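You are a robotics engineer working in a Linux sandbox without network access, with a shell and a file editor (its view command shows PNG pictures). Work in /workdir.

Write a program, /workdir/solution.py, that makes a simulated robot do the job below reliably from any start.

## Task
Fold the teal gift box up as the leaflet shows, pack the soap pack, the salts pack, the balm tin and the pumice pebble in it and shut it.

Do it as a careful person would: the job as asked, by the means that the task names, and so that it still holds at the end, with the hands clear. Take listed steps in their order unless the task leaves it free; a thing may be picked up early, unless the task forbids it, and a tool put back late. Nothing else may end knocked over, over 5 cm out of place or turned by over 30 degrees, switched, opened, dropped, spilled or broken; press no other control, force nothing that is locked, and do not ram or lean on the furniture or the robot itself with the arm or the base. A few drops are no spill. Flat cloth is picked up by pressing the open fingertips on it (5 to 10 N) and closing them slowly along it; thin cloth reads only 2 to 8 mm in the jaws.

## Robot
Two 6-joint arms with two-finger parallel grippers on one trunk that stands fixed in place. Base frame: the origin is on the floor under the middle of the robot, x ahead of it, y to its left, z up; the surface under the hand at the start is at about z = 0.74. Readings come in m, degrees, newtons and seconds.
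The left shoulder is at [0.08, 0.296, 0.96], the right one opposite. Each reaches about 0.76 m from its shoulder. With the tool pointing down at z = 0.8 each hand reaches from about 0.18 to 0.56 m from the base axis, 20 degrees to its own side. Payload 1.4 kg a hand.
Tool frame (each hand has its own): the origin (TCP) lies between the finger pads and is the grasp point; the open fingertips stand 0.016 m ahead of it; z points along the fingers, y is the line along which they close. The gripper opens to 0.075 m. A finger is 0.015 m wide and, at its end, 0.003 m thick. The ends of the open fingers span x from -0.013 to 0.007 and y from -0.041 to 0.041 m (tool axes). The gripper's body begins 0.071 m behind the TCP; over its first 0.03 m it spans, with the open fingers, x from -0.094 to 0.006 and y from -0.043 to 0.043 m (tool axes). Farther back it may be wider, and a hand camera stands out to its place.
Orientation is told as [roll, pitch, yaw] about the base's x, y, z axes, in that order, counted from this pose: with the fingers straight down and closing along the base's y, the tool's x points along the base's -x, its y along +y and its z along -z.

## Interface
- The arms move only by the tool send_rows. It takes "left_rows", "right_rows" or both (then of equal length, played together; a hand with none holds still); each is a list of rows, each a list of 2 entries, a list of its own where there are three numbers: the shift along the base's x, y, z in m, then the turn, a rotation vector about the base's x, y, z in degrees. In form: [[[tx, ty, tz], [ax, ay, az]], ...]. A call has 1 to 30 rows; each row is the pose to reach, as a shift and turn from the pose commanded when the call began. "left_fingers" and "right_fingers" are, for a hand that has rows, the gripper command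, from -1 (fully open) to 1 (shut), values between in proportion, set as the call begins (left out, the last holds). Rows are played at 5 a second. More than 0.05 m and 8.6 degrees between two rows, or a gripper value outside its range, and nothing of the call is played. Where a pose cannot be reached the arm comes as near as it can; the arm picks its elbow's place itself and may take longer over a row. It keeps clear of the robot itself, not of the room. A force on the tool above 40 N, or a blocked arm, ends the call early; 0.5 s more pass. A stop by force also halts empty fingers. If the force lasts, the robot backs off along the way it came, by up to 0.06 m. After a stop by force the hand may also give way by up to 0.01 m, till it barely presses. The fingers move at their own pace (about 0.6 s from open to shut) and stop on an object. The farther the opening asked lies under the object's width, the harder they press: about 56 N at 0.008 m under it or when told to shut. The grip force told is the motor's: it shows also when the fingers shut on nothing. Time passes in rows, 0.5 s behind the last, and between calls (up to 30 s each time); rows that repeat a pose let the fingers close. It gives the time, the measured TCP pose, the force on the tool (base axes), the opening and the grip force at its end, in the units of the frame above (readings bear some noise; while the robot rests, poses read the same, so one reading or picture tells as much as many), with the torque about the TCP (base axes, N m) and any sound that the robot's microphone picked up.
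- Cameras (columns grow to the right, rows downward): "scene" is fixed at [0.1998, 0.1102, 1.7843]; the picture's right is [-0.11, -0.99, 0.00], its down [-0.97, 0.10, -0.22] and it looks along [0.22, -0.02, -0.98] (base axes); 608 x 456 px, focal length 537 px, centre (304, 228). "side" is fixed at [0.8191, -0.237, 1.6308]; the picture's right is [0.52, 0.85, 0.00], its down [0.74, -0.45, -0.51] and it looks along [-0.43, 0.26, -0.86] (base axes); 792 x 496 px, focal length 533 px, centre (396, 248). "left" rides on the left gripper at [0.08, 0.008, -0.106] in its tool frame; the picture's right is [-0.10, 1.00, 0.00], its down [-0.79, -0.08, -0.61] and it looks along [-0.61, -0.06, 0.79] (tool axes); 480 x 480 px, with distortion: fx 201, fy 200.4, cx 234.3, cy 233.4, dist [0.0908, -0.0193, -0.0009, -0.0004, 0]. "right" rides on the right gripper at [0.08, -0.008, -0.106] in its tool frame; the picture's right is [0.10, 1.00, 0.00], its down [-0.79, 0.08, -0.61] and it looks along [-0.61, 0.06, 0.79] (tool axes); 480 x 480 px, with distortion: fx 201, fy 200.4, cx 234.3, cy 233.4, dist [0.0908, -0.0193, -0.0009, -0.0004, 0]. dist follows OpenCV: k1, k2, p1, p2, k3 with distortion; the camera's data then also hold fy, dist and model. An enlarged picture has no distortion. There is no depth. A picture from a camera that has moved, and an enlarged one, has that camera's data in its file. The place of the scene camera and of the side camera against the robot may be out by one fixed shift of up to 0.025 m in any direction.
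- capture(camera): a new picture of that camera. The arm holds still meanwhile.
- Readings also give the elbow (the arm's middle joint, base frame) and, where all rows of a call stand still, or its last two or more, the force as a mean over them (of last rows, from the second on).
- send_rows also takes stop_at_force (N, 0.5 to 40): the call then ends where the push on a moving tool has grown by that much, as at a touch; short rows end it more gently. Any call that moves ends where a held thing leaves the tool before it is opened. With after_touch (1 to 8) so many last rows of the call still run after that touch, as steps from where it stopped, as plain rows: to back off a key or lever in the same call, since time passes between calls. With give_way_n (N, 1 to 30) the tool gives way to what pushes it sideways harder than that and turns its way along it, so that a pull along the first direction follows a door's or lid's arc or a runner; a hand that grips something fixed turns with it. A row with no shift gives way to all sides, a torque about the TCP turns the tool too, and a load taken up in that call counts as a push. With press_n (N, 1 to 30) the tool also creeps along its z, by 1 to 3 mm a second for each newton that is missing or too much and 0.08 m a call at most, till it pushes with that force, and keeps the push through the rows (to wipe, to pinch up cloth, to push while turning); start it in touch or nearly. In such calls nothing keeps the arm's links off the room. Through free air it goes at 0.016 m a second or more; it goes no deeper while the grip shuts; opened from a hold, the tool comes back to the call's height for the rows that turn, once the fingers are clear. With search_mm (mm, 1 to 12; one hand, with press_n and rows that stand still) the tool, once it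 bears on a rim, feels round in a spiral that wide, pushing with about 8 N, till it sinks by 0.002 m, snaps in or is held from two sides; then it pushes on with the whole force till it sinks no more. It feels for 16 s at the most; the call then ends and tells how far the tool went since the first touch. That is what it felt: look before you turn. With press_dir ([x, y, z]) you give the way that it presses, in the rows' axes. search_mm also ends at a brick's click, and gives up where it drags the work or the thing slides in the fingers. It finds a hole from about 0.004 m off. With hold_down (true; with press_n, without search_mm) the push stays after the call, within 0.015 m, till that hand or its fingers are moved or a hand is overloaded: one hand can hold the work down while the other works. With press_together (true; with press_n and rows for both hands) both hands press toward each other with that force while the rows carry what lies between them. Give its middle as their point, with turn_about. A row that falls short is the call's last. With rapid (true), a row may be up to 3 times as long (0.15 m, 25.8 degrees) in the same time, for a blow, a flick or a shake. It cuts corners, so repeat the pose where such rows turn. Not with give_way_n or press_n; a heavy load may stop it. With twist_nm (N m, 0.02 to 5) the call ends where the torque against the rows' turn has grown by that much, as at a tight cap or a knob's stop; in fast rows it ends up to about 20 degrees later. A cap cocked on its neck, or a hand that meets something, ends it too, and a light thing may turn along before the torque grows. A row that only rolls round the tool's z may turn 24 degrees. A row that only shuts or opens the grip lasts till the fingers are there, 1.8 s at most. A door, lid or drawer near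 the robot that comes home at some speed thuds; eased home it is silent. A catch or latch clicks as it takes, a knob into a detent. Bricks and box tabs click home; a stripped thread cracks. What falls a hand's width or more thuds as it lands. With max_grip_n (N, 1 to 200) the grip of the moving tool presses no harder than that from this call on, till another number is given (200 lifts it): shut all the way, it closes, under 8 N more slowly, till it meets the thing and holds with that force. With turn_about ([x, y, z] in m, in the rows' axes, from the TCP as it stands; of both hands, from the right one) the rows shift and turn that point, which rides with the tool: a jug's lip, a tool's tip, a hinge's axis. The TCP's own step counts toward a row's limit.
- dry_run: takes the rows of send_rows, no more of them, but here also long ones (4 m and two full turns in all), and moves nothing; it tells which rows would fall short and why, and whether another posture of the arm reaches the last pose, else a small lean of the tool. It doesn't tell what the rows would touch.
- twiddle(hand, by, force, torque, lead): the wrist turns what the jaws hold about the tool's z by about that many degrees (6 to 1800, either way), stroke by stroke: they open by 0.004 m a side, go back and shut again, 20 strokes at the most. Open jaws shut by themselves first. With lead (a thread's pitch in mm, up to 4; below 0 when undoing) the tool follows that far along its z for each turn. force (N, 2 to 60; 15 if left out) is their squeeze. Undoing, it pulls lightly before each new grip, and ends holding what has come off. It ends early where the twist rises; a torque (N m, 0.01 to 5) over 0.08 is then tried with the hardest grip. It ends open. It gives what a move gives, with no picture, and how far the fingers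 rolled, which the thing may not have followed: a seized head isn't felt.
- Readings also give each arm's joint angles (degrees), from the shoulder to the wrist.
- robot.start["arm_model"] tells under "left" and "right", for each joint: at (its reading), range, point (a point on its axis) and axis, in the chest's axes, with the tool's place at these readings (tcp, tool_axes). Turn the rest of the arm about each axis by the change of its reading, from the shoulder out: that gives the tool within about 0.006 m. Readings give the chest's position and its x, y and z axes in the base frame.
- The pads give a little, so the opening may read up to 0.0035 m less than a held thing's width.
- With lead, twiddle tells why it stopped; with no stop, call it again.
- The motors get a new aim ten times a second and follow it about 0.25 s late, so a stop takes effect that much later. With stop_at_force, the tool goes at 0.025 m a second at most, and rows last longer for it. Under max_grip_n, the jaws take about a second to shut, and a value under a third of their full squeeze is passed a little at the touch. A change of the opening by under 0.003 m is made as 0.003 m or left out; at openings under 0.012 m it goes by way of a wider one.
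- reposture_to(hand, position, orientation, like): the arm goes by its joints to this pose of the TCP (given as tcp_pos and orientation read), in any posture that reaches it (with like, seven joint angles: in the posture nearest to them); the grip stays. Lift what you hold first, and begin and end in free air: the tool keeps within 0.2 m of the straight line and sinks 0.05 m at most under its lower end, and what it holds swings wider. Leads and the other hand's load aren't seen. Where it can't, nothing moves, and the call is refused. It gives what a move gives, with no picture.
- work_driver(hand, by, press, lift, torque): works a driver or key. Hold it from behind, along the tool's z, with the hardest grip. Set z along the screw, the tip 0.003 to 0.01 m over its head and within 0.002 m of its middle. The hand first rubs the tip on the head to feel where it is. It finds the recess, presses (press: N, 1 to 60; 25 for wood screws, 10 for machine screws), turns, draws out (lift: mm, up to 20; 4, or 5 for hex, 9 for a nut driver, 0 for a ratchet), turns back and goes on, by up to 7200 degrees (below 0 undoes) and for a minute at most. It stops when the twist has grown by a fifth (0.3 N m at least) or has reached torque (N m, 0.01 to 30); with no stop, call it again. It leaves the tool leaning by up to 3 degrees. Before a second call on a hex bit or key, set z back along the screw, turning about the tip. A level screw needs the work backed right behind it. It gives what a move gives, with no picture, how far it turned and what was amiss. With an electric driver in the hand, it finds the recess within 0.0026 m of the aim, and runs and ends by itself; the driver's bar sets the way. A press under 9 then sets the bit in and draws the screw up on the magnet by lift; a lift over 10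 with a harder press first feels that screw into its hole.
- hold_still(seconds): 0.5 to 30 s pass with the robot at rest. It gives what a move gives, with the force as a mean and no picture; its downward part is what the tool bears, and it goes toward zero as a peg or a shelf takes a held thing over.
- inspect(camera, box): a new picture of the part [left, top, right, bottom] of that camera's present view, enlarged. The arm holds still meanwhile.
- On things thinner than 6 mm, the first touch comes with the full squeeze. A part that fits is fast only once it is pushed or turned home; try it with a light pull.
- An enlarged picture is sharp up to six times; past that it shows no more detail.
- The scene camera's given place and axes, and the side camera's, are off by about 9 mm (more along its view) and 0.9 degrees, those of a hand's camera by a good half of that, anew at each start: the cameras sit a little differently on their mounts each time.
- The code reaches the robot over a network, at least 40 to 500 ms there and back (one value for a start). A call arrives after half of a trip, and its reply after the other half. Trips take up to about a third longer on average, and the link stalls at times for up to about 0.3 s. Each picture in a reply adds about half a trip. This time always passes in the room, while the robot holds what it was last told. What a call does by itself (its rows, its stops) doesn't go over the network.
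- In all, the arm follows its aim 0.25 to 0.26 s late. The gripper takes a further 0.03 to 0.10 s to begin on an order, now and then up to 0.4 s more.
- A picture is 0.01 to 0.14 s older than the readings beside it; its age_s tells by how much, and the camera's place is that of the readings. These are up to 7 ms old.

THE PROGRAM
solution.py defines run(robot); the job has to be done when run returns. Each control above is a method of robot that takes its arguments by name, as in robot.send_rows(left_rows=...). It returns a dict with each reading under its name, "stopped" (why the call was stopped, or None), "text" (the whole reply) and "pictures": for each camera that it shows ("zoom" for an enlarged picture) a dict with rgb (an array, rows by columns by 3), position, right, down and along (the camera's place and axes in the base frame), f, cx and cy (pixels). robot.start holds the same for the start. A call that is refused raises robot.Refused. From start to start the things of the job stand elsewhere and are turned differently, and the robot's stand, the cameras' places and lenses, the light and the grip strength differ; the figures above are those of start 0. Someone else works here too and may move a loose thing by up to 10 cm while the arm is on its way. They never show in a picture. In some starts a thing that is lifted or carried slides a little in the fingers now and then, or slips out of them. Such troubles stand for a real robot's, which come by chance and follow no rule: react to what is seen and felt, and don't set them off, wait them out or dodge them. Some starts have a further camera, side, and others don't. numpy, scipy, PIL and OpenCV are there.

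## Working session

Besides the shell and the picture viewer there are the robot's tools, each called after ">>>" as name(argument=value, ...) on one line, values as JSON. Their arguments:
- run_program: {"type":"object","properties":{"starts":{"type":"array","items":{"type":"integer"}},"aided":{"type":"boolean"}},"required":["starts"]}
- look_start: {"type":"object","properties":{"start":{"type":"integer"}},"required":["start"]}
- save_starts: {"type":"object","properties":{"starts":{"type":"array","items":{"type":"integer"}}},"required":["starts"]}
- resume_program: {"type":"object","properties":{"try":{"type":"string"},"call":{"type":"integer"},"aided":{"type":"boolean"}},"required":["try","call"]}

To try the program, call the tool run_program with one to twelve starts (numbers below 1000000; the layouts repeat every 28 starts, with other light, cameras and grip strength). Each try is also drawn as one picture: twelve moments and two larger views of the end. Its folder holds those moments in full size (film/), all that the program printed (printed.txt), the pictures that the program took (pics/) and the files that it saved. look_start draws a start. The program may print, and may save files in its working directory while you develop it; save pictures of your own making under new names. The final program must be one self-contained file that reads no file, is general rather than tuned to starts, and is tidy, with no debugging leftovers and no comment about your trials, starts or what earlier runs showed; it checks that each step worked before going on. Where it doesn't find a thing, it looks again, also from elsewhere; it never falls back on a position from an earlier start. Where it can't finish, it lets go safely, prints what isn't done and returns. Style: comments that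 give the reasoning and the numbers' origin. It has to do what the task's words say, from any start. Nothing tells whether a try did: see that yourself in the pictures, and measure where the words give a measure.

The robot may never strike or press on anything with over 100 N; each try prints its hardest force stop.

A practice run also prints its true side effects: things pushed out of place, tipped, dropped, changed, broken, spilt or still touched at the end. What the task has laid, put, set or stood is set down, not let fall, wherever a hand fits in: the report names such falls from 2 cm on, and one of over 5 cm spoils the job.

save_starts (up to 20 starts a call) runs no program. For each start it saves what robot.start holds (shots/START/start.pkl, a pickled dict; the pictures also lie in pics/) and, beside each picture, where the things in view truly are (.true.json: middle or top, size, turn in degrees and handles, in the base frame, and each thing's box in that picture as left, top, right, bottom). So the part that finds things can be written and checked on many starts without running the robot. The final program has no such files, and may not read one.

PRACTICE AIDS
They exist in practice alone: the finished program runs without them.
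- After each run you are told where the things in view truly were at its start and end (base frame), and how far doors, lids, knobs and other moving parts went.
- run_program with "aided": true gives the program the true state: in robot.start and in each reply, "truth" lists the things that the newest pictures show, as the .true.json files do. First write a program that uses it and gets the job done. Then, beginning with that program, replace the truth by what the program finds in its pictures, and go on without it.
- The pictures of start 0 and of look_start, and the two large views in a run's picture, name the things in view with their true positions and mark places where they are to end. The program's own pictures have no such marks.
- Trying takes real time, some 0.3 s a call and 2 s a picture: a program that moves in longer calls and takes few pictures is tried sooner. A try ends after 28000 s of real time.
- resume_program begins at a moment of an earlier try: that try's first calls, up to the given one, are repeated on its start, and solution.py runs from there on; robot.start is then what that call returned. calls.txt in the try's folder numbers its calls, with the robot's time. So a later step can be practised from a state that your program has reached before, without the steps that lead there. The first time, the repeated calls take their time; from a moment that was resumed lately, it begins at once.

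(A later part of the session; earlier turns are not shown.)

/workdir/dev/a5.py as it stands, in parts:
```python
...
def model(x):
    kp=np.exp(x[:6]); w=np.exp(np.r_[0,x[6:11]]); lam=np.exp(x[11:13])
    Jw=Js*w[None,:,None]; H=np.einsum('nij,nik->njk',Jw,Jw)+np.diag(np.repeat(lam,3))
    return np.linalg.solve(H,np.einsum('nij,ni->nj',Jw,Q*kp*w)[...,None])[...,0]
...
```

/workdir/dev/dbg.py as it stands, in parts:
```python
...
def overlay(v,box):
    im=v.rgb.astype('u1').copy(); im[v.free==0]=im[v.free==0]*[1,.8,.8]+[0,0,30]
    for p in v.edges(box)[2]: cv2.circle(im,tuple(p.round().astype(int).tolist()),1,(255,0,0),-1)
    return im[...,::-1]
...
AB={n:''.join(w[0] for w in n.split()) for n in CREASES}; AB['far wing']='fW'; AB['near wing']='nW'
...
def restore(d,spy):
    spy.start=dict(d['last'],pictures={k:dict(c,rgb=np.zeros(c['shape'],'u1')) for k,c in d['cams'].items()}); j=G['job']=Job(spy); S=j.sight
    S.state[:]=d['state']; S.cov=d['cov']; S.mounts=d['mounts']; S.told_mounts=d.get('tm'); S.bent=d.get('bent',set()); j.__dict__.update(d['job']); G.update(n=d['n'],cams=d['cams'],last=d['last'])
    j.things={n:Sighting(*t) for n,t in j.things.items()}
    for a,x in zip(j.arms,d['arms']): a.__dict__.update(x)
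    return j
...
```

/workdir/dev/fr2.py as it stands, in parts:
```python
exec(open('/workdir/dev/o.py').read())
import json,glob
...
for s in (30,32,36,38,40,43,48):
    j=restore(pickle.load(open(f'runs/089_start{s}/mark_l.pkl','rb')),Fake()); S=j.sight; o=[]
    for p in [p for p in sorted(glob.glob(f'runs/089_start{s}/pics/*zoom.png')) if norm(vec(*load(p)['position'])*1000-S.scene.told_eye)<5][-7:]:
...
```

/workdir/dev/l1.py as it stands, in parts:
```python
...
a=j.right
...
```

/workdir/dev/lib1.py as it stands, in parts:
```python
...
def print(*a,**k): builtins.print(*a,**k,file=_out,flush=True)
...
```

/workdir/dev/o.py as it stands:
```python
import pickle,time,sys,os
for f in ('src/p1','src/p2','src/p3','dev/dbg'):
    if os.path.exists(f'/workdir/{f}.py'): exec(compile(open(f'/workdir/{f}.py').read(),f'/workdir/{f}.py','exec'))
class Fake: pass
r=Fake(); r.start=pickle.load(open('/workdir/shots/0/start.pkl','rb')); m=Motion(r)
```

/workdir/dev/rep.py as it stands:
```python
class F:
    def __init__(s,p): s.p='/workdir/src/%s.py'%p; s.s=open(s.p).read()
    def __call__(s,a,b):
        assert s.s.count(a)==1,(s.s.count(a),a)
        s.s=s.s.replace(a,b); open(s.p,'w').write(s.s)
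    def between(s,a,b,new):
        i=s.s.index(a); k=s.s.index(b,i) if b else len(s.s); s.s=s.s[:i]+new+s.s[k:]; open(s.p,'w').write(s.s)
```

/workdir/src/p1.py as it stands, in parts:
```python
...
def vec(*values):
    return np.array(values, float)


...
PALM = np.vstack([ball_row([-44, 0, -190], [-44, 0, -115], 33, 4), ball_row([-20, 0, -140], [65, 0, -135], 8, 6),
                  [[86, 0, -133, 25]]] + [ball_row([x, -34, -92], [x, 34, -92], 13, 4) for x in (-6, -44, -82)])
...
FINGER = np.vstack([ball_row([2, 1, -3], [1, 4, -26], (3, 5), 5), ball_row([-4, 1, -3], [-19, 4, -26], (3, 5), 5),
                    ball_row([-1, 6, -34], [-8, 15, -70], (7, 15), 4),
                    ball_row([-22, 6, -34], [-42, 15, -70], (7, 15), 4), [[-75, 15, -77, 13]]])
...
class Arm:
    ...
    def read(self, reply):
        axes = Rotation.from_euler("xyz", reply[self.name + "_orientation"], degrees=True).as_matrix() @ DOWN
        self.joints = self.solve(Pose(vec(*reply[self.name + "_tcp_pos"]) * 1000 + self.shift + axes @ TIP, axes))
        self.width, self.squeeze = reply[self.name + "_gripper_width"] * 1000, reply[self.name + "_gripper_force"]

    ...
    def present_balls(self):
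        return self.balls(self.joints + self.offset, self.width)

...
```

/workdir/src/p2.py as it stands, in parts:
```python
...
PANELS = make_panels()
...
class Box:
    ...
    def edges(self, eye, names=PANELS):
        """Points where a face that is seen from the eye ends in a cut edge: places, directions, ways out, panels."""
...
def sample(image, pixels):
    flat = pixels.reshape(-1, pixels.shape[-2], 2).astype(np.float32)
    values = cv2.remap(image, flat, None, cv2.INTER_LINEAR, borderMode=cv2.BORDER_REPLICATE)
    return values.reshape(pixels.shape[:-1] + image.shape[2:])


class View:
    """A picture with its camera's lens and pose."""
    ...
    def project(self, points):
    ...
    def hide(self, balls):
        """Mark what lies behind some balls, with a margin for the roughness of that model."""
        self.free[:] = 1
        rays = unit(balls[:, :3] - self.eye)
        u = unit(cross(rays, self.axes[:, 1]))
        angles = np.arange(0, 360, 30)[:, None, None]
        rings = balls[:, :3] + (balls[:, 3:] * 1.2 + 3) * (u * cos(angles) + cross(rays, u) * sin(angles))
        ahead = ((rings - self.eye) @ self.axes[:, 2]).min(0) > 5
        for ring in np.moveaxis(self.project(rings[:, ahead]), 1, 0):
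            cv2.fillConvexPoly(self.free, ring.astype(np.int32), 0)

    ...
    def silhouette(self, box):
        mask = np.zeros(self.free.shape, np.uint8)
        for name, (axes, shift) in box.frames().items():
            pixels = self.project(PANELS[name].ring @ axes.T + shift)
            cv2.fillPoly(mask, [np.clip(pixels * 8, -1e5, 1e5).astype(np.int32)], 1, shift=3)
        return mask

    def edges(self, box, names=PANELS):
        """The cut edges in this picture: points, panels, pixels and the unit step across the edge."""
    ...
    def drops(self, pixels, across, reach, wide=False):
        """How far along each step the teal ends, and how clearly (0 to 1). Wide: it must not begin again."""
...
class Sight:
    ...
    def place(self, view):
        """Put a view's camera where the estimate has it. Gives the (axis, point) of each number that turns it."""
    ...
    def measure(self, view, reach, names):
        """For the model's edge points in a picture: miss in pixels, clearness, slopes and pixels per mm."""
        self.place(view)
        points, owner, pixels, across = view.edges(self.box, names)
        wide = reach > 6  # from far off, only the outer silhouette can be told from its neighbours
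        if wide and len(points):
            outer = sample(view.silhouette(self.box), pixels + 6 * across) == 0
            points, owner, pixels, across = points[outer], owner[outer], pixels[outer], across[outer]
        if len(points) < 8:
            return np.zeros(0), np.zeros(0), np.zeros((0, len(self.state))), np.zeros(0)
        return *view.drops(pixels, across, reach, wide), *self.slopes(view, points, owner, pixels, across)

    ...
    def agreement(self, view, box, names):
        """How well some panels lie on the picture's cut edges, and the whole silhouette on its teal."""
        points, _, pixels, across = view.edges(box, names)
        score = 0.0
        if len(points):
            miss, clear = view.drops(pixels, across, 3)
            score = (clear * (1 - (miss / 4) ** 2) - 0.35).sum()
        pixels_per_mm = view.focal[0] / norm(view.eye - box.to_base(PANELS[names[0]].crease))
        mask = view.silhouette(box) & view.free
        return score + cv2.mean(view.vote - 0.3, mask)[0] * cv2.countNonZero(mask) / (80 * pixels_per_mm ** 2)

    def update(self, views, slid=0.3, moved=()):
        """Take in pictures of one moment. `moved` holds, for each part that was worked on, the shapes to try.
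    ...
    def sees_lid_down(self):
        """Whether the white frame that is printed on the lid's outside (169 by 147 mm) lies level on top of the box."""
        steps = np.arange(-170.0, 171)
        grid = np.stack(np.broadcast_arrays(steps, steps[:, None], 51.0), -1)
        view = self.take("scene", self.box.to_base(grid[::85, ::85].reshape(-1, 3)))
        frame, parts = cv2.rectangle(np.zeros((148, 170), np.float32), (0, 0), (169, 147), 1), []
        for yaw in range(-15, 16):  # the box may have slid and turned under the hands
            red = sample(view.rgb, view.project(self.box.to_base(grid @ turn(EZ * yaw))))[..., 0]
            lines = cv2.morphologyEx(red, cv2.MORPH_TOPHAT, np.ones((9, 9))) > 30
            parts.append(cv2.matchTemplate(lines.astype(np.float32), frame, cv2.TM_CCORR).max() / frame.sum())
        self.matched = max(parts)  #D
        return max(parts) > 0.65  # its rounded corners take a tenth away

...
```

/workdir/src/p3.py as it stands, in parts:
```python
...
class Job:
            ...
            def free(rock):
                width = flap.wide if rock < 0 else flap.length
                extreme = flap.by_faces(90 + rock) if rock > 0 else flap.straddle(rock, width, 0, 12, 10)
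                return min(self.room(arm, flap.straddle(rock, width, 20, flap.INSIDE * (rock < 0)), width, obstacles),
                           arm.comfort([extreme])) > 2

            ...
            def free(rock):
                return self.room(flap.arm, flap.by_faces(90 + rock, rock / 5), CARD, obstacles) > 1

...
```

View /workdir/pics/m.png

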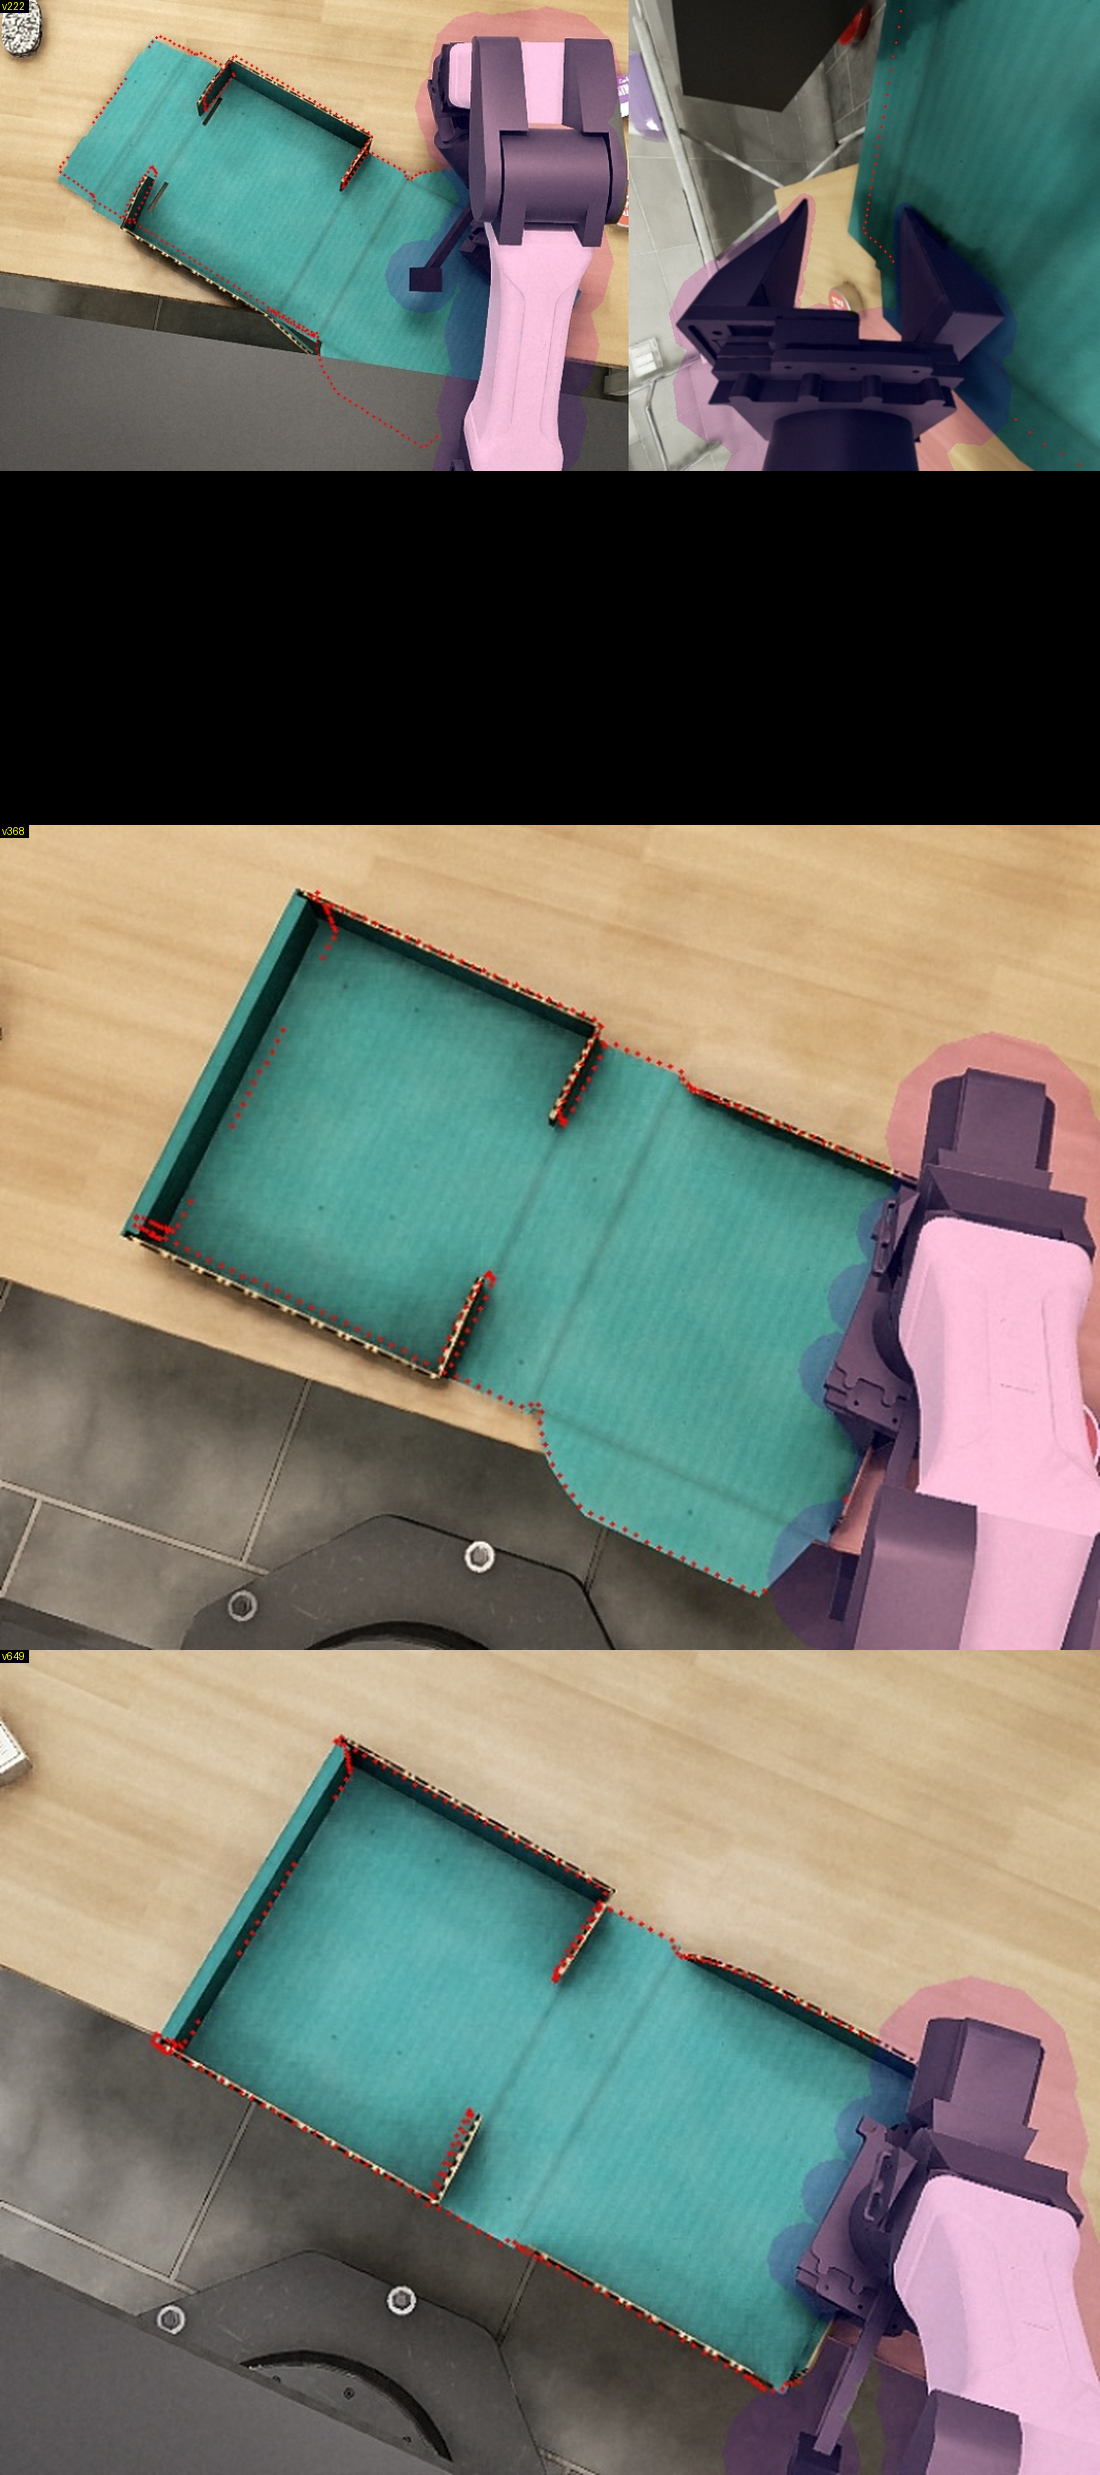

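```bash
cd /workdir; cat src/p1.py
```

```text
"""Fold the teal gift box, pack the four things in it and shut it.

Units are mm, degrees and newtons (torques in N m); they are changed only where the robot is spoken to.
The box frame lies on the table under the middle of the box's floor: X points to the side that is farther
from the robot, Y to the front wall, Z up.
"""
import contextlib
import itertools
from collections import namedtuple

import cv2
import numpy as np
from scipy.optimize import least_squares
from scipy.spatial.transform import Rotation

TABLE = 740.0
CARD = 3.0  # thickness of the blank
OPEN = 75.0  # widest opening of the jaws
TIP = np.array([0, 0, 16.0])  # poses here are those of the fingertips, which stand this far ahead of the TCP
EX, EY, EZ = np.eye(3)
DOWN = np.diag([-1.0, 1, -1])  # tool axes at roll = pitch = yaw = 0


class GiveUp(Exception):
    """The job can't be carried on."""


# ---------------------------------------------------------------------------------------------- geometry

def vec(*values):
    return np.array(values, float)


def sin(angle):
    return np.sin(np.radians(angle))


def cos(angle):
    return np.cos(np.radians(angle))


def atan2(y, x):
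    return np.degrees(np.arctan2(y, x))


def norm(v):
    return np.linalg.norm(v, axis=-1)


def unit(v):
    return v / (norm(v)[..., None] + 1e-12)


def cross(a, b):
    return a[..., [1, 2, 0]] * b[..., [2, 0, 1]] - a[..., [2, 0, 1]] * b[..., [1, 2, 0]]


def heading(angle):
    return vec(cos(angle), sin(angle), 0)


def turn(rotvec):
    return cv2.Rodrigues(np.radians(rotvec))[0]


def turn_of(matrix):
    return Rotation.from_matrix(matrix).as_rotvec(degrees=True)


def tool_axes(z, x):
    """Orientation with the fingers along z and the camera's side towards x."""
    z = unit(z)
    x = unit(x - z * (z @ x))
    return np.column_stack([x, cross(z, x), z])


# A waypoint: fingertips, tool axes, force and torque to exert, and speed as a part of the longest row.
Pose = namedtuple("Pose", "p R load pace", defaults=(np.zeros(6), 0.7))


# -------------------------------------------------------------------------------------------------- arms

def ball_row(a, b, radii, count):
    return np.column_stack([np.linspace(a, b, count), np.linspace(*np.broadcast_to(radii, 2), count)])


def gap(a, b):
    """Least distance between two sets of balls (rows of x, y, z, radius)."""
    return (norm(a[:, None, :3] - b[None, :, :3]) - a[:, None, 3] - b[None, :, 3]).min()


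# The hand as balls in tool axes, measured in pictures of it: motor, camera stalk, camera and slide rail.
PALM = np.vstack([ball_row([-44, 0, -190], [-44, 0, -115], 33, 4), ball_row([-20, 0, -140], [65, 0, -135], 8, 6),
                  [[86, 0, -133, 25]]] + [ball_row([x, -34, -92], [x, 34, -92], 13, 4) for x in (-6, -44, -82)])
# A finger is a triangular plate with a flat pad at y = 0; its edge on the camera's side is straight.
FINGER = np.vstack([ball_row([2, 1, -3], [1, 4, -26], (3, 5), 5), ball_row([-4, 1, -3], [-19, 4, -26], (3, 5), 5),
                    ball_row([-1, 6, -34], [-8, 15, -70], (7, 15), 4),
                    ball_row([-22, 6, -34], [-42, 15, -70], (7, 15), 4), [[-75, 15, -77, 13]]])

HAND_ABOVE_TIPS = np.vstack([PALM, FINGER, FINGER])[:, 2] < -50


def hand_balls(pose, width):
    finger = FINGER + [0, width / 2, 0, 0]
    balls = np.vstack([PALM, finger, finger * [1, -1, 1, 1]])
    balls[:, :3] = balls[:, :3] @ pose.R.T + pose.p
    return balls


class Arm:
    """Kinematics and state of one arm. Joints: swing, shoulder, elbow, wrist pitch, wrist lean, roll."""

    # Sizes and ranges from robot.start["arm_model"]. The elbow is kept from stretching fully, where the
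    # robot's own solver could flip it.
    UPPER, FORE, LINK, CRANK = 264.0, 252.3, 74.0, 13.76
    WRIST = vec(-44, 0, -182.3)
    LOW, HIGH = vec(-145, -87, 20, -87, -80, -117), vec(145, 117, 174, 87, 80, 117)
    # The joints act as springs (N m per radian) and stick within a band of their aim (degrees).
    STIFFNESS = vec(80, 80, 80, 10, 10, 10)
    STICKING = vec(0.42, 1.5, 0.8, 1.0, 0.85, 0.8)
    DROOP = vec(0, 0.2, 0.1, 0, 0, 0)
    # The robot keeps these balls round palm and camera off its body; dry_run tells where it begins to refuse.
    GUARD = np.array([[-41.0, 0, -75, 85], [85, 0, -127, 32]])

    def __init__(self, name, reply):
        self.name = name
        self.side = 1 if name == "left" else -1
        self.mount = vec(*reply["chest position"]) * 1000 + vec(60, 300 * self.side, 0)
        # True joint angles less the read ones, and what the arm's flexing adds; both kept up by the hand camera.
        self.offset, self.shift = np.zeros(6), np.zeros(3)
        self.pin = None  # the pose in which this arm holds the box down, if it does
        self.read(reply)
        self.restart()

    def read(self, reply):
        axes = Rotation.from_euler("xyz", reply[self.name + "_orientation"], degrees=True).as_matrix() @ DOWN
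        self.joints = self.solve(Pose(vec(*reply[self.name + "_tcp_pos"]) * 1000 + self.shift + axes @ TIP, axes))
        self.width, self.squeeze = reply[self.name + "_gripper_width"] * 1000, reply[self.name + "_gripper_force"]

    def restart(self):
        """Take the measured pose as the commanded one, as the robot does with both arms after a stop."""
        self.command = self.aim = self.joints
        self.sense = np.zeros(6)
        self.load = np.zeros(6)
        self.doubt = 1.0

    def trim(self, part=None):
        """At rest in free air, what the arm misses its aim by is an error in the reckoned command: all of it after
        a stop or a slow descent, and else in part, as the joints stick unevenly."""
        if self.slack(self.aim) > 3 and self.aim[2] > 35:  # not where the robot may have fallen short of the command
            miss, self.doubt = (self.joints - self.aim) * (part or self.doubt), max(self.doubt / 2, 0.3)
            self.command, self.aim = self.command + miss, self.aim + miss

    @property
    def base(self):
        return self.mount + self.shift

    @property
    def pose(self):
        return self.chain(self.joints + self.offset)[0]

    @property
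    def goal(self):
        return self.chain(self.aim + self.offset)[0]._replace(load=self.load)

    def chain(self, q):
        """The tool's pose, and each joint's axis with a point on it."""
        out, across = heading(q[0]), heading(q[0] + 90)
        points = [self.base, self.base + 20 * out]
        for length, pitch in ((self.UPPER, q[1]), (self.FORE, q[1] + q[2] - self.CRANK), (self.LINK, q[1:4].sum())):
            along = out * sin(pitch) + EZ * cos(pitch)
            points.append(points[-1] + length * along)
        x = cross(across, along)
        z = along * cos(q[4]) + across * sin(q[4])
        axes = tool_axes(z, x * cos(q[5]) + cross(z, x) * sin(q[5]))
        pose = Pose(points[-1] - axes @ self.WRIST, axes)
        return pose, np.array([EZ, across, across, across, -x, z]), np.array(points + points[-1:])

    def solve(self, pose):
        """Joint angles for a pose; out of reach, the elbow's angle falls below its range."""
        wrist = pose.p + pose.R @ self.WRIST - self.base
        swing = atan2(wrist[1], wrist[0])
        out, z = heading(swing), pose.R[:, 2]
        pitch = atan2(z @ out, z[2]) % 360
        u = vec(wrist @ out - 20, wrist[2]) - self.LINK * vec(sin(pitch), cos(pitch))
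        c = (u @ u - self.UPPER ** 2 - self.FORE ** 2) / (2 * self.UPPER * self.FORE)
        bend = np.degrees(np.arccos(np.clip(c, -1, cos(4))))
        shoulder = atan2(*u) - atan2(self.FORE * sin(bend), self.UPPER + self.FORE * cos(bend))
        x = out * cos(pitch) - EZ * sin(pitch)
        return vec(swing, shoulder, bend + self.CRANK, pitch - shoulder - bend - self.CRANK,
                   np.degrees(np.arcsin(z @ heading(swing + 90))), atan2(cross(x, pose.R[:, 0]) @ z, x @ pose.R[:, 0]))

    def slack(self, q):
        return min((q - self.LOW).min(), (self.HIGH - q).min())

    def balls(self, q, width):
        """Upper arm (the first five), forearm, wrist and hand."""
        pose, axes, points = self.chain(q)
        fore, back = turn(axes[1] * self.CRANK) @ unit(points[3] - points[2]), axes[4]
        return np.vstack([ball_row(points[1], points[2], 42, 5), ball_row(points[3] - 245 * fore, points[3], 37, 7),
                          ball_row(points[3] + 30 * back, points[4] + 40 * back, 32, 3),
                          [[*(points[4] + 70 * back), 38]], hand_balls(pose, width)])

    def present_balls(self):
        return self.balls(self.joints + self.offset, self.width)

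    def clearance(self, q, width, obstacles=None):
        """Room left to the crossbar that carries the arms, and to some balls."""
        balls, pose = self.balls(q, width), self.chain(q)[0]
        guarded = np.vstack([balls[5:], np.column_stack([self.GUARD[:, :3] @ pose.R.T + pose.p, self.GUARD[:, 3]])])
        outside = np.maximum(np.abs(guarded[:, :3] - self.shift - [0, 0, 855]) - [150, 420, 38], 0)
        room = (norm(outside) - guarded[:, 3]).min()
        return room if obstacles is None else min(room, gap(balls, obstacles) - 5)

    def comfort(self, poses, width=OPEN, obstacles=None):
        """Degrees of joint travel or mm of room, whichever is less, to spare over some poses."""
        qs = [self.solve(pose) for pose in poses]
        spare = min(self.slack(q - self.offset) for q in qs)
        if spare < 0:
            return spare
        return min(spare, *(self.clearance(q - self.offset + self.wound(q, pose.load), width, obstacles) - 10
                            for q, pose in zip(qs, poses)))

    def wound(self, q, load):
        """How far the joints' springs must be wound up for the tool to exert a load."""
        pose, axes, points = self.chain(q)
        return np.degrees((cross(axes, pose.p - points) @ load[:3] / 1000 + axes @ load[3:]) / self.STIFFNESS)

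    def order(self, q, load):
        """The joint command that brings the true joints to q and makes the tool exert the load there."""
        aim = q - self.offset
        self.sense = np.clip(self.sense + (aim - self.aim) / 0.2, -1, 1)  # friction turns over within 0.4 degrees
        self.aim, self.load = aim, load
        command = aim + self.STICKING * self.sense - self.DROOP + self.wound(q, load)
        return np.clip(command, self.LOW - [0, 0, 3, 0, 0, 0], self.HIGH)


class Motion:
    """Turns waypoints into rows."""

    ROW_MM, ROW_DEGREES = 46.0, 8.2  # a little under the limits of send_rows
    ROW_NEWTONS = 10.0

    def __init__(self, robot):
        self.robot = robot
        self.left, self.right = self.arms = [Arm(name, robot.start) for name in ("left", "right")]
        self.clicks = 0  # heard so far

    def other(self, arm):
        return self.right if arm is self.left else self.left

    def rows_between(self, a, b):
        return max(norm(b.p - a.p) / self.ROW_MM, norm(turn_of(b.R @ a.R.T)) / self.ROW_DEGREES,
                   norm(b.load - a.load) / self.ROW_NEWTONS)

    def move(self, paths, **options):
        """Straight lines through each arm's waypoints, the arms in step. False if the call was cut short."""
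        last = {arm: arm.goal for arm in paths}
        tracks = {arm: [] for arm in paths}
        for i in range(max(map(len, paths.values()))):
            goals = {arm: path[min(i, len(path) - 1)] for arm, path in paths.items()}
            count = int(max(self.rows_between(last[arm], b) / b.pace for arm, b in goals.items())) + 1
            for arm, b in goals.items():
                a = last[arm]
                swing = turn_of(b.R @ a.R.T)
                for part in np.arange(1, count + 1) / count:
                    q = arm.solve(Pose(a.p + (b.p - a.p) * part, turn(swing * part) @ a.R))
                    tracks[arm].append((q, a.load + (b.load - a.load) * part))
            last = goals
        return self.play(tracks, **options)

    def play(self, tracks, width=None, squeeze=200, wait=0):
        """Run through lists of (true joint angles, load). The jaws start for the width as the call begins."""
        commands = {arm: [arm.command] for arm in tracks}
        for i in range(max(map(len, tracks.values())) + wait):
            orders = {arm: arm.order(*track[min(i, len(track) - 1)]) for arm, track in tracks.items()}
            count = 1 + int(max(self.rows_between(arm.chain(commands[arm][-1])[0], arm.chain(q)[0])
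                                for arm, q in orders.items()))
            for arm, q in orders.items():
                commands[arm] += list(np.linspace(commands[arm][-1], q, count + 1)[1:])
        for first in range(1, max(map(len, commands.values())), 30):
            call = {}
            for arm, qs in commands.items():
                a = arm.chain(arm.command)[0]
                poses = [arm.chain(q)[0] for q in qs[first:first + 30]]
                call[arm.name + "_rows"] = [[((b.p - a.p - (b.R - a.R) @ TIP) / 1000).tolist(),
                                             turn_of(b.R @ a.R.T).tolist()] for b in poses]
                if width is not None and first == 1:
                    call[arm.name + "_fingers"] = float(np.clip(1 - 2 * width / OPEN, -1, 1))
                    call["max_grip_n"] = squeeze
            reply = self.robot.send_rows(**call)
            self.clicks += reply["text"].count("click")
            cut = False
            for arm in self.arms:
                arm.read(reply)
                if arm in tracks:
                    arm.command = commands[arm][first:first + 30][-1]
                if reply["stopped"] or arm.name + " hand out of reach" in reply["text"]:
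                    arm.restart()
                    cut = True
            if cut:
                return False
        track_log(tracks)  #D
        return True
```

```bash
cd /workdir; cat > /tmp/e.py <<'E'
exec(open('/workdir/dev/rep.py').read()); rep=F('p2')
rep('''        return max(parts) > 0.65  # its rounded corners take a tenth away''','''        return max(parts) > 0.75  # the edges of an open box and of its contents cover less than half of it''')
rep('''        if wide and len(points):
            outer = sample(view.silhouette(self.box), pixels + 6 * across) == 0
            points, owner, pixels, across = points[outer], owner[outer], pixels[outer], across[outer]
''','''        if len(points):
            inside, outside = sample(view.silhouette(self.box), pixels + vec(-3, 6)[:, None, None] * across) > 0
            used = inside & ~(outside & wide)  # a panel that is seen edge-on shows no teal
            points, owner, pixels, across = points[used], owner[used], pixels[used], across[used]
''')
rep('''        """Mark what lies behind some balls, with a margin for the roughness of that model."""
        self.free[:] = 1
''','''        """Mark what lies behind the crossbar and some balls, with a margin for the roughness of that model."""
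        self.free[:] = 1
        if self.camera == "scene":
            corners = CROSSBAR + CROSSBAR_REACH * list(itertools.product((-1, 1), repeat=3))
            cv2.fillConvexPoly(self.free, cv2.convexHull(self.project(corners).astype(np.int32)), 0)
''')
rep=F('p1')
rep('''[0, 0, 855]) - [150, 420, 38], 0)''','''CROSSBAR) - CROSSBAR_REACH, 0)''')
rep('''
HAND_ABOVE_TIPS = np.vstack([PALM, FINGER, FINGER])[:, 2] < -50
''','''HAND_ABOVE_TIPS = np.vstack([PALM, FINGER, FINGER])[:, 2] < -50
# Middle and half size of the crossbar that carries the arms.
CROSSBAR, CROSSBAR_REACH = vec(0, 0, 855), vec(150, 420, 38)
''')
E
cat > dev/fr3.py <<'E'
exec(open('/workdir/dev/o.py').read())
import json,glob,collections
from PIL import Image
def load(p):
    d=json.load(open(p[:-4]+'.json')); d['rgb']=np.array(Image.open(p).convert('RGB')); return d
for s in (30,32,36,38,40,43,48):
    j=restore(pickle.load(open(f'runs/089_start{s}/mark_l.pkl','rb')),Fake()); S=j.sight; o=[]
    n={30:605,32:588,36:559,38:557,40:603,43:775,48:631}[s]
    v=View('scene',load(f'runs/089_start{s}/pics/{n}_zoom.png')); S.place(v); v.hide(np.vstack([a.present_balls() for a in j.arms]))
    S.update([v],2); pts,ow,px,ac=v.edges(j.box); miss,cl=v.drops(px,ac,3); ok=(cl>.3)&(abs(miss)<2.4)
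    print(s,'%.2f'%S.matched,' '.join('%s %d/%d'%(AB.get(n,n),ok[ow==n].sum(),(ow==n).sum()) for n in PANELS if (ow==n).any()))
    if s==30:
        v=View('scene',load(f'runs/089_start{s}/pics/004_scene.png')); S.place(v); v.hide(np.vstack([a.present_balls() for a in j.arms])); cv2.imwrite('pics/m.png',overlay(v,j.box))
E
python3 dev/fr3.py; python3 /tmp/e.py; python3 dev/fr3.py | cut -c1-8
```

```text
30 0.78 fw 6/9 wt 4/4 iw 9/25 bw 16/16 l 6/6 lf 35/35 fs 26/26 fbe 12/23 fW 30/31 ns 27/28 nbe 10/23 nW 28/31
32 0.74 fw 4/10 wt 4/4 iw 10/29 bw 16/16 l 6/6 lf 35/35 fs 26/27 fbe 13/23 fW 30/31 ns 26/28 nbe 10/23 nW 23/31
36 0.68 fw 1/10 wt 4/4 iw 8/30 bw 16/16 l 6/6 lf 35/35 fs 23/26 fbe 13/23 fW 31/31 ns 26/26 nfe 0/1 nbe 10/23 nW 14/31
38 0.65 fw 9/16 wt 4/4 bw 12/15 l 6/6 lf 35/35 fs 26/26 fbe 14/23 fW 29/31 ns 0/28 nbe 9/23 nW 19/31
40 0.69 fw 1/10 wt 4/4 iw 13/30 bw 16/16 l 6/6 lf 35/35 fs 25/26 fbe 14/23 fW 30/31 ns 11/28 nbe 10/23 nW 22/31
43 0.56 fw 2/10 wt 4/4 iw 12/30 bw 16/16 l 6/6 lf 35/35 fs 26/26 fbe 13/23 fW 31/31 ns 0/28 nfe 0/1 nbe 10/23 nW 31/31
48 0.59 fw 2/10 wt 4/4 iw 6/30 bw 16/16 l 6/6 lf 35/35 fs 25/25 fbe 9/23 fW 30/31 ns 0/28 nfe 0/1 nbe 11/23 nW 20/31
30 0.79 
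32 0.77 
36 0.71 
38 0.78 
40 0.71 
43 0.71 
48 0.68 
```

View /workdir/pics/m.png

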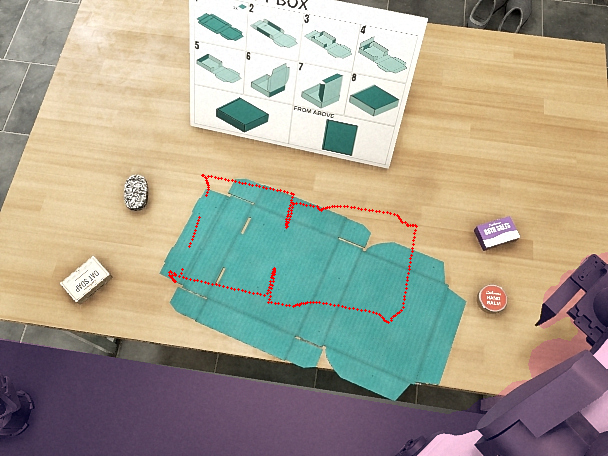

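```bash
cd /workdir; for s in 40 48; do echo == $s; sed -n '/MARK k/,/MARK l/p' runs/089_start$s/out.txt | sed -E 's/ [a-zA-Z]+[-?0-9]+\/-?[0-9]+//g' | cut -c1-120; done
```

```text
== 40
MARK k 433 T973 [473.  67.  -3.]
438 things pu[ 8 -5  2] so[ 9 -1  0] ba[ -1   2 -28] sa[-2  0 -2]
438 pu:-198 so:-185 ba:-461 sa:-437 
438 pack balm tin 9 
440 things ba[ 0 -1 -7]
443 took r p[ -40 -509    3] e[ 0  0 -1] w50.6 g14 F[-1  0  5] B[-6  1  1] 
445 brought r p[-51 -35  69] e[-6  1 -1] w50.6 g15 F[ -8 -10  -1] B[-6  1  1]
447 put r p[-44 -39   9] e[ 1 -3  3] w50.6 g15 F[-1  0  5] B[-6  1  1] 
454 things ba[  6   0 -45] pu[ 8 -5  2] so[10 -1  0] sa[-2  0 -2]
454 ba:4 pu:-199 so:-185 sa:-437 
454 pack soap pack 9 
456 things so[13 -2  0]
459 took l p[-15 216   3] e[ 0  0 -1] w49.9 g11 F[ 0 -1  5] B[-6  2  0] 
461 brought l p[35 33 68] e[-6  0 -3] w49.9 g11 F[-12   6  -2] B[-6  2  1] 
463 put l p[41 34  7] e[0 1 2] w49.9 g12 F[1 0 3] B[-6  2  1] 
470 things ba[  6   0 -27] so[ 6 -3  0] pu[ 8 -5  2] sa[-2  0 -2]
470 ba:4 so:2 pu:-199 sa:-437 
470 pack salts pack 7 
472 things sa[ 0  0 -2]
475 took r p[ 138 -466    4] e[1 0 0] w45.0 g14 F[ 1 -1  6] B[-6  2  1] 
477 brought r p[ 33 -36  65] e[-8  0 -5] w45.0 g14 F[-8 -9  0] B[-6  1  1]
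479 put r p[ 45 -40   9] e[ 4 -4  4] w45.0 g14 F[1 2 6] B[-6  1  1] 
486 things ba[ 6  0 -7] sa[ 5 -1  0] so[ 6 -2 -1] pu[ 8 -5  2]
486 ba:3 sa:7 so:2 pu:-198 
486 pack pumice pebble 7 
488 things pu[ 3 -5 -1]
491 took l p[154 185   3] e[ 0 -1 -1] w43.6 g8 F[-6 -1  4] B[-6  2  0]
  >> 492 row 9 (left): lost
499 things ba[  6   0 -19] sa[ 5 -1  0] so[ 6 -2 -1] pu[ 7 -5  1]
499 ba:4 sa:7 so:2 pu:-164 
499 pack pumice pebble -1 
501 things pu[ 3 -4  0]
504 took l p[122 175   3] e[ 0 -1 -1] w43.6 g9 F[-2 -1  3] B[-6  2  0] 
506 brought l p[-44  34  70] e[-1  1 -1] w43.6 g9 F[ 7 -3 -3] B[-6  2  0] 
508 put l p[-43  33   8] e[0 0 3] w43.6 g9 F[0 1 6] B[-6  2  0] 
515 things ba[ 6  0 -9] sa[ 5 -1  0] so[ 1 -3  3] pu[10 -2 -1]
515 ba:3 sa:7 so:-5 pu:-5 
515 pack soap pack 22 
517 things 
522 things ba[  6   0 -10] sa[ 5 -1  0] so[ 1 -3  3] pu[10 -2 -1]
522 ba:4 sa:7 so:-5 pu:-5 
526 took l p[30 35  5] e[ 0 -1 -2] w50.9 g16 F[-3  2  4] B[-6  2  0]
528 brought l p[33 33 66] e[-8  1 -5] w50.9 g16 F[-13   4  -2] B[-6  2  0] 
530 put l p[42 34  6] e[1 1 0] w50.9 g16 F[0 0 2] B[-6  2  0] 
537 things ba[  6   0 -80] sa[ 5 -1  0] so[ 5 -3  1] pu[ 6 -3  0]
537 ba:4 sa:7 so:2 pu:5 
537 pack pumice pebble 20 
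539 things pu[ 6 -2 -2]
542 took l p[-49  33   8] e[ 0 -1  0] w43.4 g14 F[0 0 3] B[-6  2  0] 
544 brought l p[-51  36  70] e[-4  3 -1] w43.4 g14 F[-10   4   0] B[-6  2  0] 
546 put l p[-47  33   8] e[0 0 2] w43.4 g14 F[2 0 5] B[-6  2  0] 
553 things ba[  6   0 -77] sa[ 5 -1  0] so[ 5 -3  1] pu[ 6 -2  0]
553 ba:4 sa:7 so:2 pu:7 
MARK l 553 T1187 [473.  67.  -2.]
== 48
MARK k 465 T964 [398.  56.  22.]
465 flap lid flap right c[ -40.  -312.6] f[-1.  0.] lean 0 0..60 
471 up w14 g0 t0 I(-1 3)
472 grasp w2 g58 t0 I(1 15)
474 carried [406.   39.3  -6.1] to [406.  50.  -6.] B[-8  5  0]
476 carried [407.1  53.5  -6.3] to [406.  50.  -6.] B[-8  3  0]
480 free B[-8  3  0]
485 things pu[ 5 -4  3] so[ 5 -4  1] ba[ 10  -1 -60] sa[8 2 4]
485 pu:-188 so:-212 ba:-452 sa:-404 
485 pack soap pack 10 
487 things so[ 8 -5  0]
490 took l p[ 15 241   3] e[-1  1 -2] w50.0 g11 F[-1  3  3] B[-8  4  0] 
493 brought l p[37 35 70] e[-2  2  0] w50.0 g11 F[-11   5  -1] B[-8  4  0]
495 put l p[38 34 12] e[-1  1  6] w49.7 g11 F[0 1 4] B[-8  4  0] 
502 things so[ 6 -4  0] pu[ 5 -4  3] ba[ 10  -1 -67] sa[8 2 4]
502 so:4 pu:-188 ba:-451 sa:-405 
502 pack balm tin 10 
504 things ba[ 12  -2 -85]
507 took r p[ 135 -495    1] e[-2 -1 -4] w50.4 g15 F[-5  1  4] B[-8  4  0] 
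510 brought r p[-52 -38  67] e[-5 -2 -3] w50.4 g15 F[-7 -9 -1] B[-8  4  0]
512 put r p[-46 -36   6] e[1 0 0] w50.4 g15 F[1 2 5] B[-8  4  0] 
519 things ba[  8  -4 -60] so[ 6 -4  0] pu[ 5 -4  3] sa[8 2 4]
519 ba:5 so:5 pu:-188 sa:-404 
519 pack pumice pebble 8 
521 things pu[ 3 -1  0]
524 took l p[140 207   1] e[-2  0 -3] w43.7 g11 F[1 0 3] B[-8  4  0] 
526 brought l p[-48  34  69] e[-3  1 -2] w43.7 g11 F[ 7 -3 -1] B[-7  4  0]
528 put l p[-45  35   7] e[0 2 1] w43.7 g11 F[ 0 -1  4] B[-7  4  0] 
535 things ba[  8  -4 -61] so[ 4 -4  2] pu[ 9 -5  0] sa[8 2 4]
535 ba:5 so:2 pu:-1 sa:-405 
535 pack salts pack -2 
537 things sa[17 -3  5]
539 took r p[ 245 -438   21] e[ 8 -2 19] w74.9 g0 F[-5  1  6] B[-8  4  0] 
546 things ba[  8  -4 -61] so[ 4 -4  2] pu[ 9 -5  0] sa[8 2 4]
546 ba:5 so:2 pu:-1 sa:-405 
546 pack salts pack -10 
548 things 
553 things ba[  8  -4 -56] so[ 4 -4  2] pu[ 9 -5  0] sa[8 2 4]
553 ba:5 so:2 pu:-1 sa:-405 
556 took r p[ 258 -430   16] e[21  2 14] w74.9 g0 F[0 1 2] B[-8  4  0]
563 things ba[  8  -4 -60] so[ 4 -4  2] pu[ 9 -5  0] sa[8 2 4]
563 ba:5 so:2 pu:-1 sa:-404 
563 pack salts pack -18 
565 things sa[7 3 5]
568 took r p[ 243 -432    1] e[ 6 -1 -2] w45.1 g14 F[-1 -1  0] B[-8  4  0] 
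570 brought r p[ 32 -35  70] e[-7  1  0] w45.1 g14 F[-9 -9 -1] B[-8  4  0]
572 put r p[ 43 -41   7] e[ 4 -5  2] w45.1 g14 F[2 1 4] B[-8  4  0] 
579 things so[ 4 -4  2] ba[  8  -4 -60] pu[ 9 -5  0]
579 so:2 ba:5 pu:-1 
MARK l 579 T1154 [407.  53.  -6.]
```

```bash
cd /workdir; sed -n '/MARK h/,/MARK i/p' runs/089_start43/out.txt | sed -E 's/ (fw|wt|iw|fs|ns|ffe|nfe|fbe|nbe)[-?0-9]+\/-?[0-9]+//g' | cut -c1-110
```

```text
MARK h 327 T749 [403.  54.  -4.]
328 flap far wing right c[  97. -220.] f[ 0. -1.] lean 0 0..60
333 pinch -4.7 slid 8 w56 g8 t0 I(-16 -3) fW5/0
334 rock w26 g0 t16 I(-21 -4) 
341 pinch -4.7 slid 8 w57 g8 t-0 I(-18 -3) fW4/0
342 rock w28 g0 t16 I(-24 -5) 
349 pinch -4.0 slid 5 w60 g3 t0 I(-20 -3) lf42/44
350 rock w28 g0 t17 I(-23 -4) 
357 pinch -4.3 slid 5 w60 g7 t-0 I(-21 -3) fW5/1
358 rock w28 g0 t16 I(-25 -4) 
365 pinch -4.2 slid 4 w60 g4 t0 I(-21 -3) fW4/1
366 rock w27 g0 t16 I(-26 -4) 
373 pinch -3.8 slid 4 w61 g7 t1 I(-21 -3) fW5/2
374 rock w28 g0 t16 I(-25 -4) 
379 flap far wing right c[  97. -220.] f[-0.  1.] lean 0 0..60 bw8/7
385 pinch -3.7 slid 11 w55 g9 t2 I(-16 -3) bw7/6
386 rock w29 g0 t17 I(-22 -5) 
393 pinch -4.3 slid 5 w61 g7 t1 I(-21 -2) fW5/1
394 rock w31 g0 t17 I(-26 -3) 
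401 pinch -4.3 slid 11 w55 g8 t2 I(-15 -2)
402 rock w26 g0 t17 I(-21 -3) 
409 pinch -4.0 slid 7 w56 g0 t1 I(-20 -2) lf42/43
410 rock w28 g0 t19 I(-14 -3) 
417 pinch -4.3 slid 6 w60 g6 t1 I(-20 -1) fW4/1
418 rock w27 g0 t17 I(-25 -2) 
425 pinch -4.4 slid 5 w60 g6 t1 I(-20 -2)
426 rock w27 g0 t16 I(-26 -3) 
431 flap far wing right c[  97. -220.] f[ 0. -1.] lean 0 0..60 
437 pinch -4.3 slid 14 w53 g10 t1 I(-16 -2) bw7/8 fW5/1
438 rock w29 g0 t17 I(-20 -4) 
445 pinch -4.5 slid 9 w55 g8 t0 I(-18 -3) bw7/7
446 rock w26 g0 t16 I(-23 -4) 
453 pinch -3.8 slid 6 w58 g8 t1 I(-20 -3) lf42/44
454 rock w29 g0 t17 I(-24 -4) 
461 pinch -4.3 slid 12 w52 g10 t1 I(-15 -4) 
462 rock w26 g0 t17 I(-18 -5) 
469 pinch -4.1 slid 6 w60 g8 t1 I(-21 -3)
470 rock w27 g0 t17 I(-26 -4) 
477 pinch -3.0 slid 2 w62 g8 t1 I(-24 -3) fW7/3
478 rock w29 g0 t17 I(-29 -4) 
483 flap far wing right c[  97. -220.] f[-0.  1.] lean 0 0..60 
489 pinch -3.0 slid 8 w58 g12 t2 I(-20 -3) fW8/3
490 rock w30 g0 t18 I(-26 -4) fW1/3
497 pinch -3.5 slid 4 w64 g7 t1 I(-24 -2) fW7/2
498 rock w42 g0 t19 I(-27 -3) fW8/2
505 pinch -1.5 slid -1 w59 g6 t3 I(-20 -2) fW15/9
506 rock w28 g0 t50 I(-10 -8) fW28/9
511 flap far wing right c[  97. -220.] f[ 0. -1.] lean 0 0..34 lf42/43 fW28/26
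518 up w15 g8 t2 I(4 13) fW56/26
519 weak 50 r p[  97 -222   24] e[ 0 -2  5] w2.5 g22 F[8 3 0] B[-7 -4 -1] fW90/26
520 weak 200 r p[  97 -222   24] e[ 0 -2  5] w2.5 g22 F[ 7  3 -1] B[-7 -4 -1] 
521 weak 45 r p[  97 -222   24] e[ 0 -2  5] w2.5 g23 F[ 8  3 -1] B[-8 -4 -1] 
522 weak 200 r p[  97 -222   24] e[ 0 -2  5] w2.5 g22 F[ 6  3 -1] B[-8 -4 -1] 
522 grasp w2 g22 t0 I(-1 21) 
523 over w2 g22 t34 I(-15 16) fW124/26
528 free B[-8  0  0] bw8/9 fW65/64
537 flat w16 g0 t35 I(-37 -1) fW152/64
542 flattened B[-8  0  0] fW89/91
MARK i 542 T1173 [423.  61. -16.]
```

```bash
cd /workdir; cat > dev/st2.py <<'E'
exec(open('/workdir/dev/o.py').read())
import re,glob
rows=[]
for f in sorted(g for a in sys.argv[1:] for g in glob.glob(f'runs/{a}_start*/out.txt')):
    tr={}
    for l in open(f.replace('out','track')):
        w=l.split(); tr[int(w[1])]=np.array(w[4:10],float)
    cur=None
    for l in open(f):
        k=re.match(r'(\d+) flap (\w+ \w+) (\w+) c\[(.*?)\] f\[(.*?)\] lean (\S+) (\S+)',l)
        if k: cur=dict(s=f[5:-8].replace('start',''),name=k[2],arm=k[3][0],f=np.array(k[5].split(),float).round().astype(int),lean=k[6],rng=k[7],res='',q=None); rows.append(cur)
        k=re.match(r'(\d+) pinch',l)
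        if k and cur['q'] is None: cur['q']=tr.get(int(k[1]))
        k=re.match(r'(\d+) rock w(\d+) g(\d+) t(-?\d+)',l)
        if k: cur['res']+=('B' if int(k[4])>26 else '+' if int(k[2])>PANELS[cur['name']].length-5 else '.')
for r in sorted((r for r in rows if r['q'] is not None),key=lambda r:(r['name'],r['q'][2])): print(r['name'],r['s'],r['arm'],r['f'],r['lean'],r['rng'],'el%.0f'%r['q'][2],'ro%.0f'%r['q'][5],r['res'])
E
python3 dev/st2.py 089
```

```text
far side 089_30 l [ 0 -1] 0 0..58 el57 ro-112 B
far side 089_36 l [ 0 -1] -6 0..60 el64 ro-100 +B
far side 089_32 l [ 0 -1] 0 0..60 el64 ro-107 +BB
far side 089_38 l [ 0 -1] 0 0..60 el66 ro-105 +BB
far side 089_48 l [ 0 -1] -6 0..60 el66 ro-100 .B
far side 089_30 r [ 0 -1] 6 0..60 el67 ro-46 +B
far side 089_43 l [0 1] -12 0..60 el68 ro60 +B
far side 089_40 r [ 0 -1] 12 0..60 el69 ro-48 +B
far wing 089_30 r [ 0 -1] 0 0..60 el73 ro-65 +B
far wing 089_43 r [ 0 -1] 0 0..60 el74 ro-63 ......
far wing 089_48 r [ 0 -1] 0 0..60 el75 ro-63 +.+B
far wing 089_43 r [ 0 -1] 0 0..60 el75 ro-64 ......
far wing 089_36 r [ 0 -1] 0 0..60 el75 ro-59 +B
far wing 089_32 r [ 0 -1] 0 0..60 el76 ro-61 .....B
far wing 089_38 r [ 0 -1] 0 0..60 el76 ro-66 +B
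far wing 089_40 r [0 1] 0 0..60 el77 ro99 +B
far wing 089_43 r [0 1] 0 0..60 el87 ro106 ......
far wing 089_43 r [0 1] 0 0..60 el89 ro107 .+B
inner wall 089_48 l [-1  0] -12 0..55 el108 ro-10 BB
inner wall 089_38 l [-1  0] -12 0..55 el108 ro-11 BB
inner wall 089_43 l [-1  0] -12 0..50 el109 ro-6 BB
inner wall 089_30 l [-1  0] -12 0..55 el111 ro-15 BB
inner wall 089_40 l [-1  0] -6 0..40 el112 ro-9 BBBB
inner wall 089_32 l [-1  0] -12 0..55 el114 ro-7 BB
inner wall 089_36 l [-1  0] -12 0..50 el118 ro-9 BB
lid flap 089_43 r [-1  0] 12 0..60 el50 ro-7 ++B
lid flap 089_36 r [-1  0] 0 0..60 el54 ro-4 +B
lid flap 089_40 r [-1  0] 0 0..30 el63 ro-13 
lid flap 089_38 r [-1  0] 0 0..30 el84 ro-18 
lid flap 089_43 r [-1  0] 0 0..60 el85 ro-16 
lid flap 089_40 r [-1  0] 0 0..50 el85 ro3 +B
lid flap 089_30 r [-1  0] 0 0..30 el86 ro-22 
lid flap 089_48 r [-1  0] 0 0..60 el86 ro-14 
lid flap 089_36 r [-1  0] 0 0..55 el86 ro-15 
lid flap 089_32 r [-1  0] 0 0..30 el88 ro-13 
lid flap 089_32 r [-1  0] 0 0..40 el107 ro31 +B
lid flap 089_48 r [-1  0] 0 0..45 el114 ro23 +B
lid flap 089_38 r [-1  0] 0 0..50 el121 ro26 +B
lid flap 089_30 r [-1  0] -12 0..55 el127 ro4 +BB
near side 089_40 r [ 0 -1] -12 -20..40 el89 ro-15 B
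near side 089_38 r [ 0 -1] -12 0..40 el91 ro-17 +B
near side 089_48 r [ 0 -1] -12 0..40 el93 ro-19 +B
near side 089_30 r [ 0 -1] 0 0..40 el99 ro-17 +B
near side 089_43 l [0 1] 12 -20..40 el116 ro26 B
near side 089_32 l [ 0 -1] 12 0..40 el132 ro-92 +BB
near side 089_36 l [ 0 -1] 6 -20..40 el152 ro-97 B
near wing 089_32 r [ 0 -1] 12 -10..45 el119 ro-18 B
near wing 089_30 r [ 0 -1] 6 0..45 el125 ro-32 +B
near wing 089_38 r [ 0 -1] 6 0..45 el128 ro-32 +B
near wing 089_40 r [ 0 -1] 0 -20..40 el137 ro-41 B
near wing 089_36 r [ 0 -1] -6 -10..40 el138 ro-49 B
near wing 089_48 r [0 1] -6 -10..40 el143 ro95 B
near wing 089_43 r [0 1] 0 -10..40 el144 ro90 B
```

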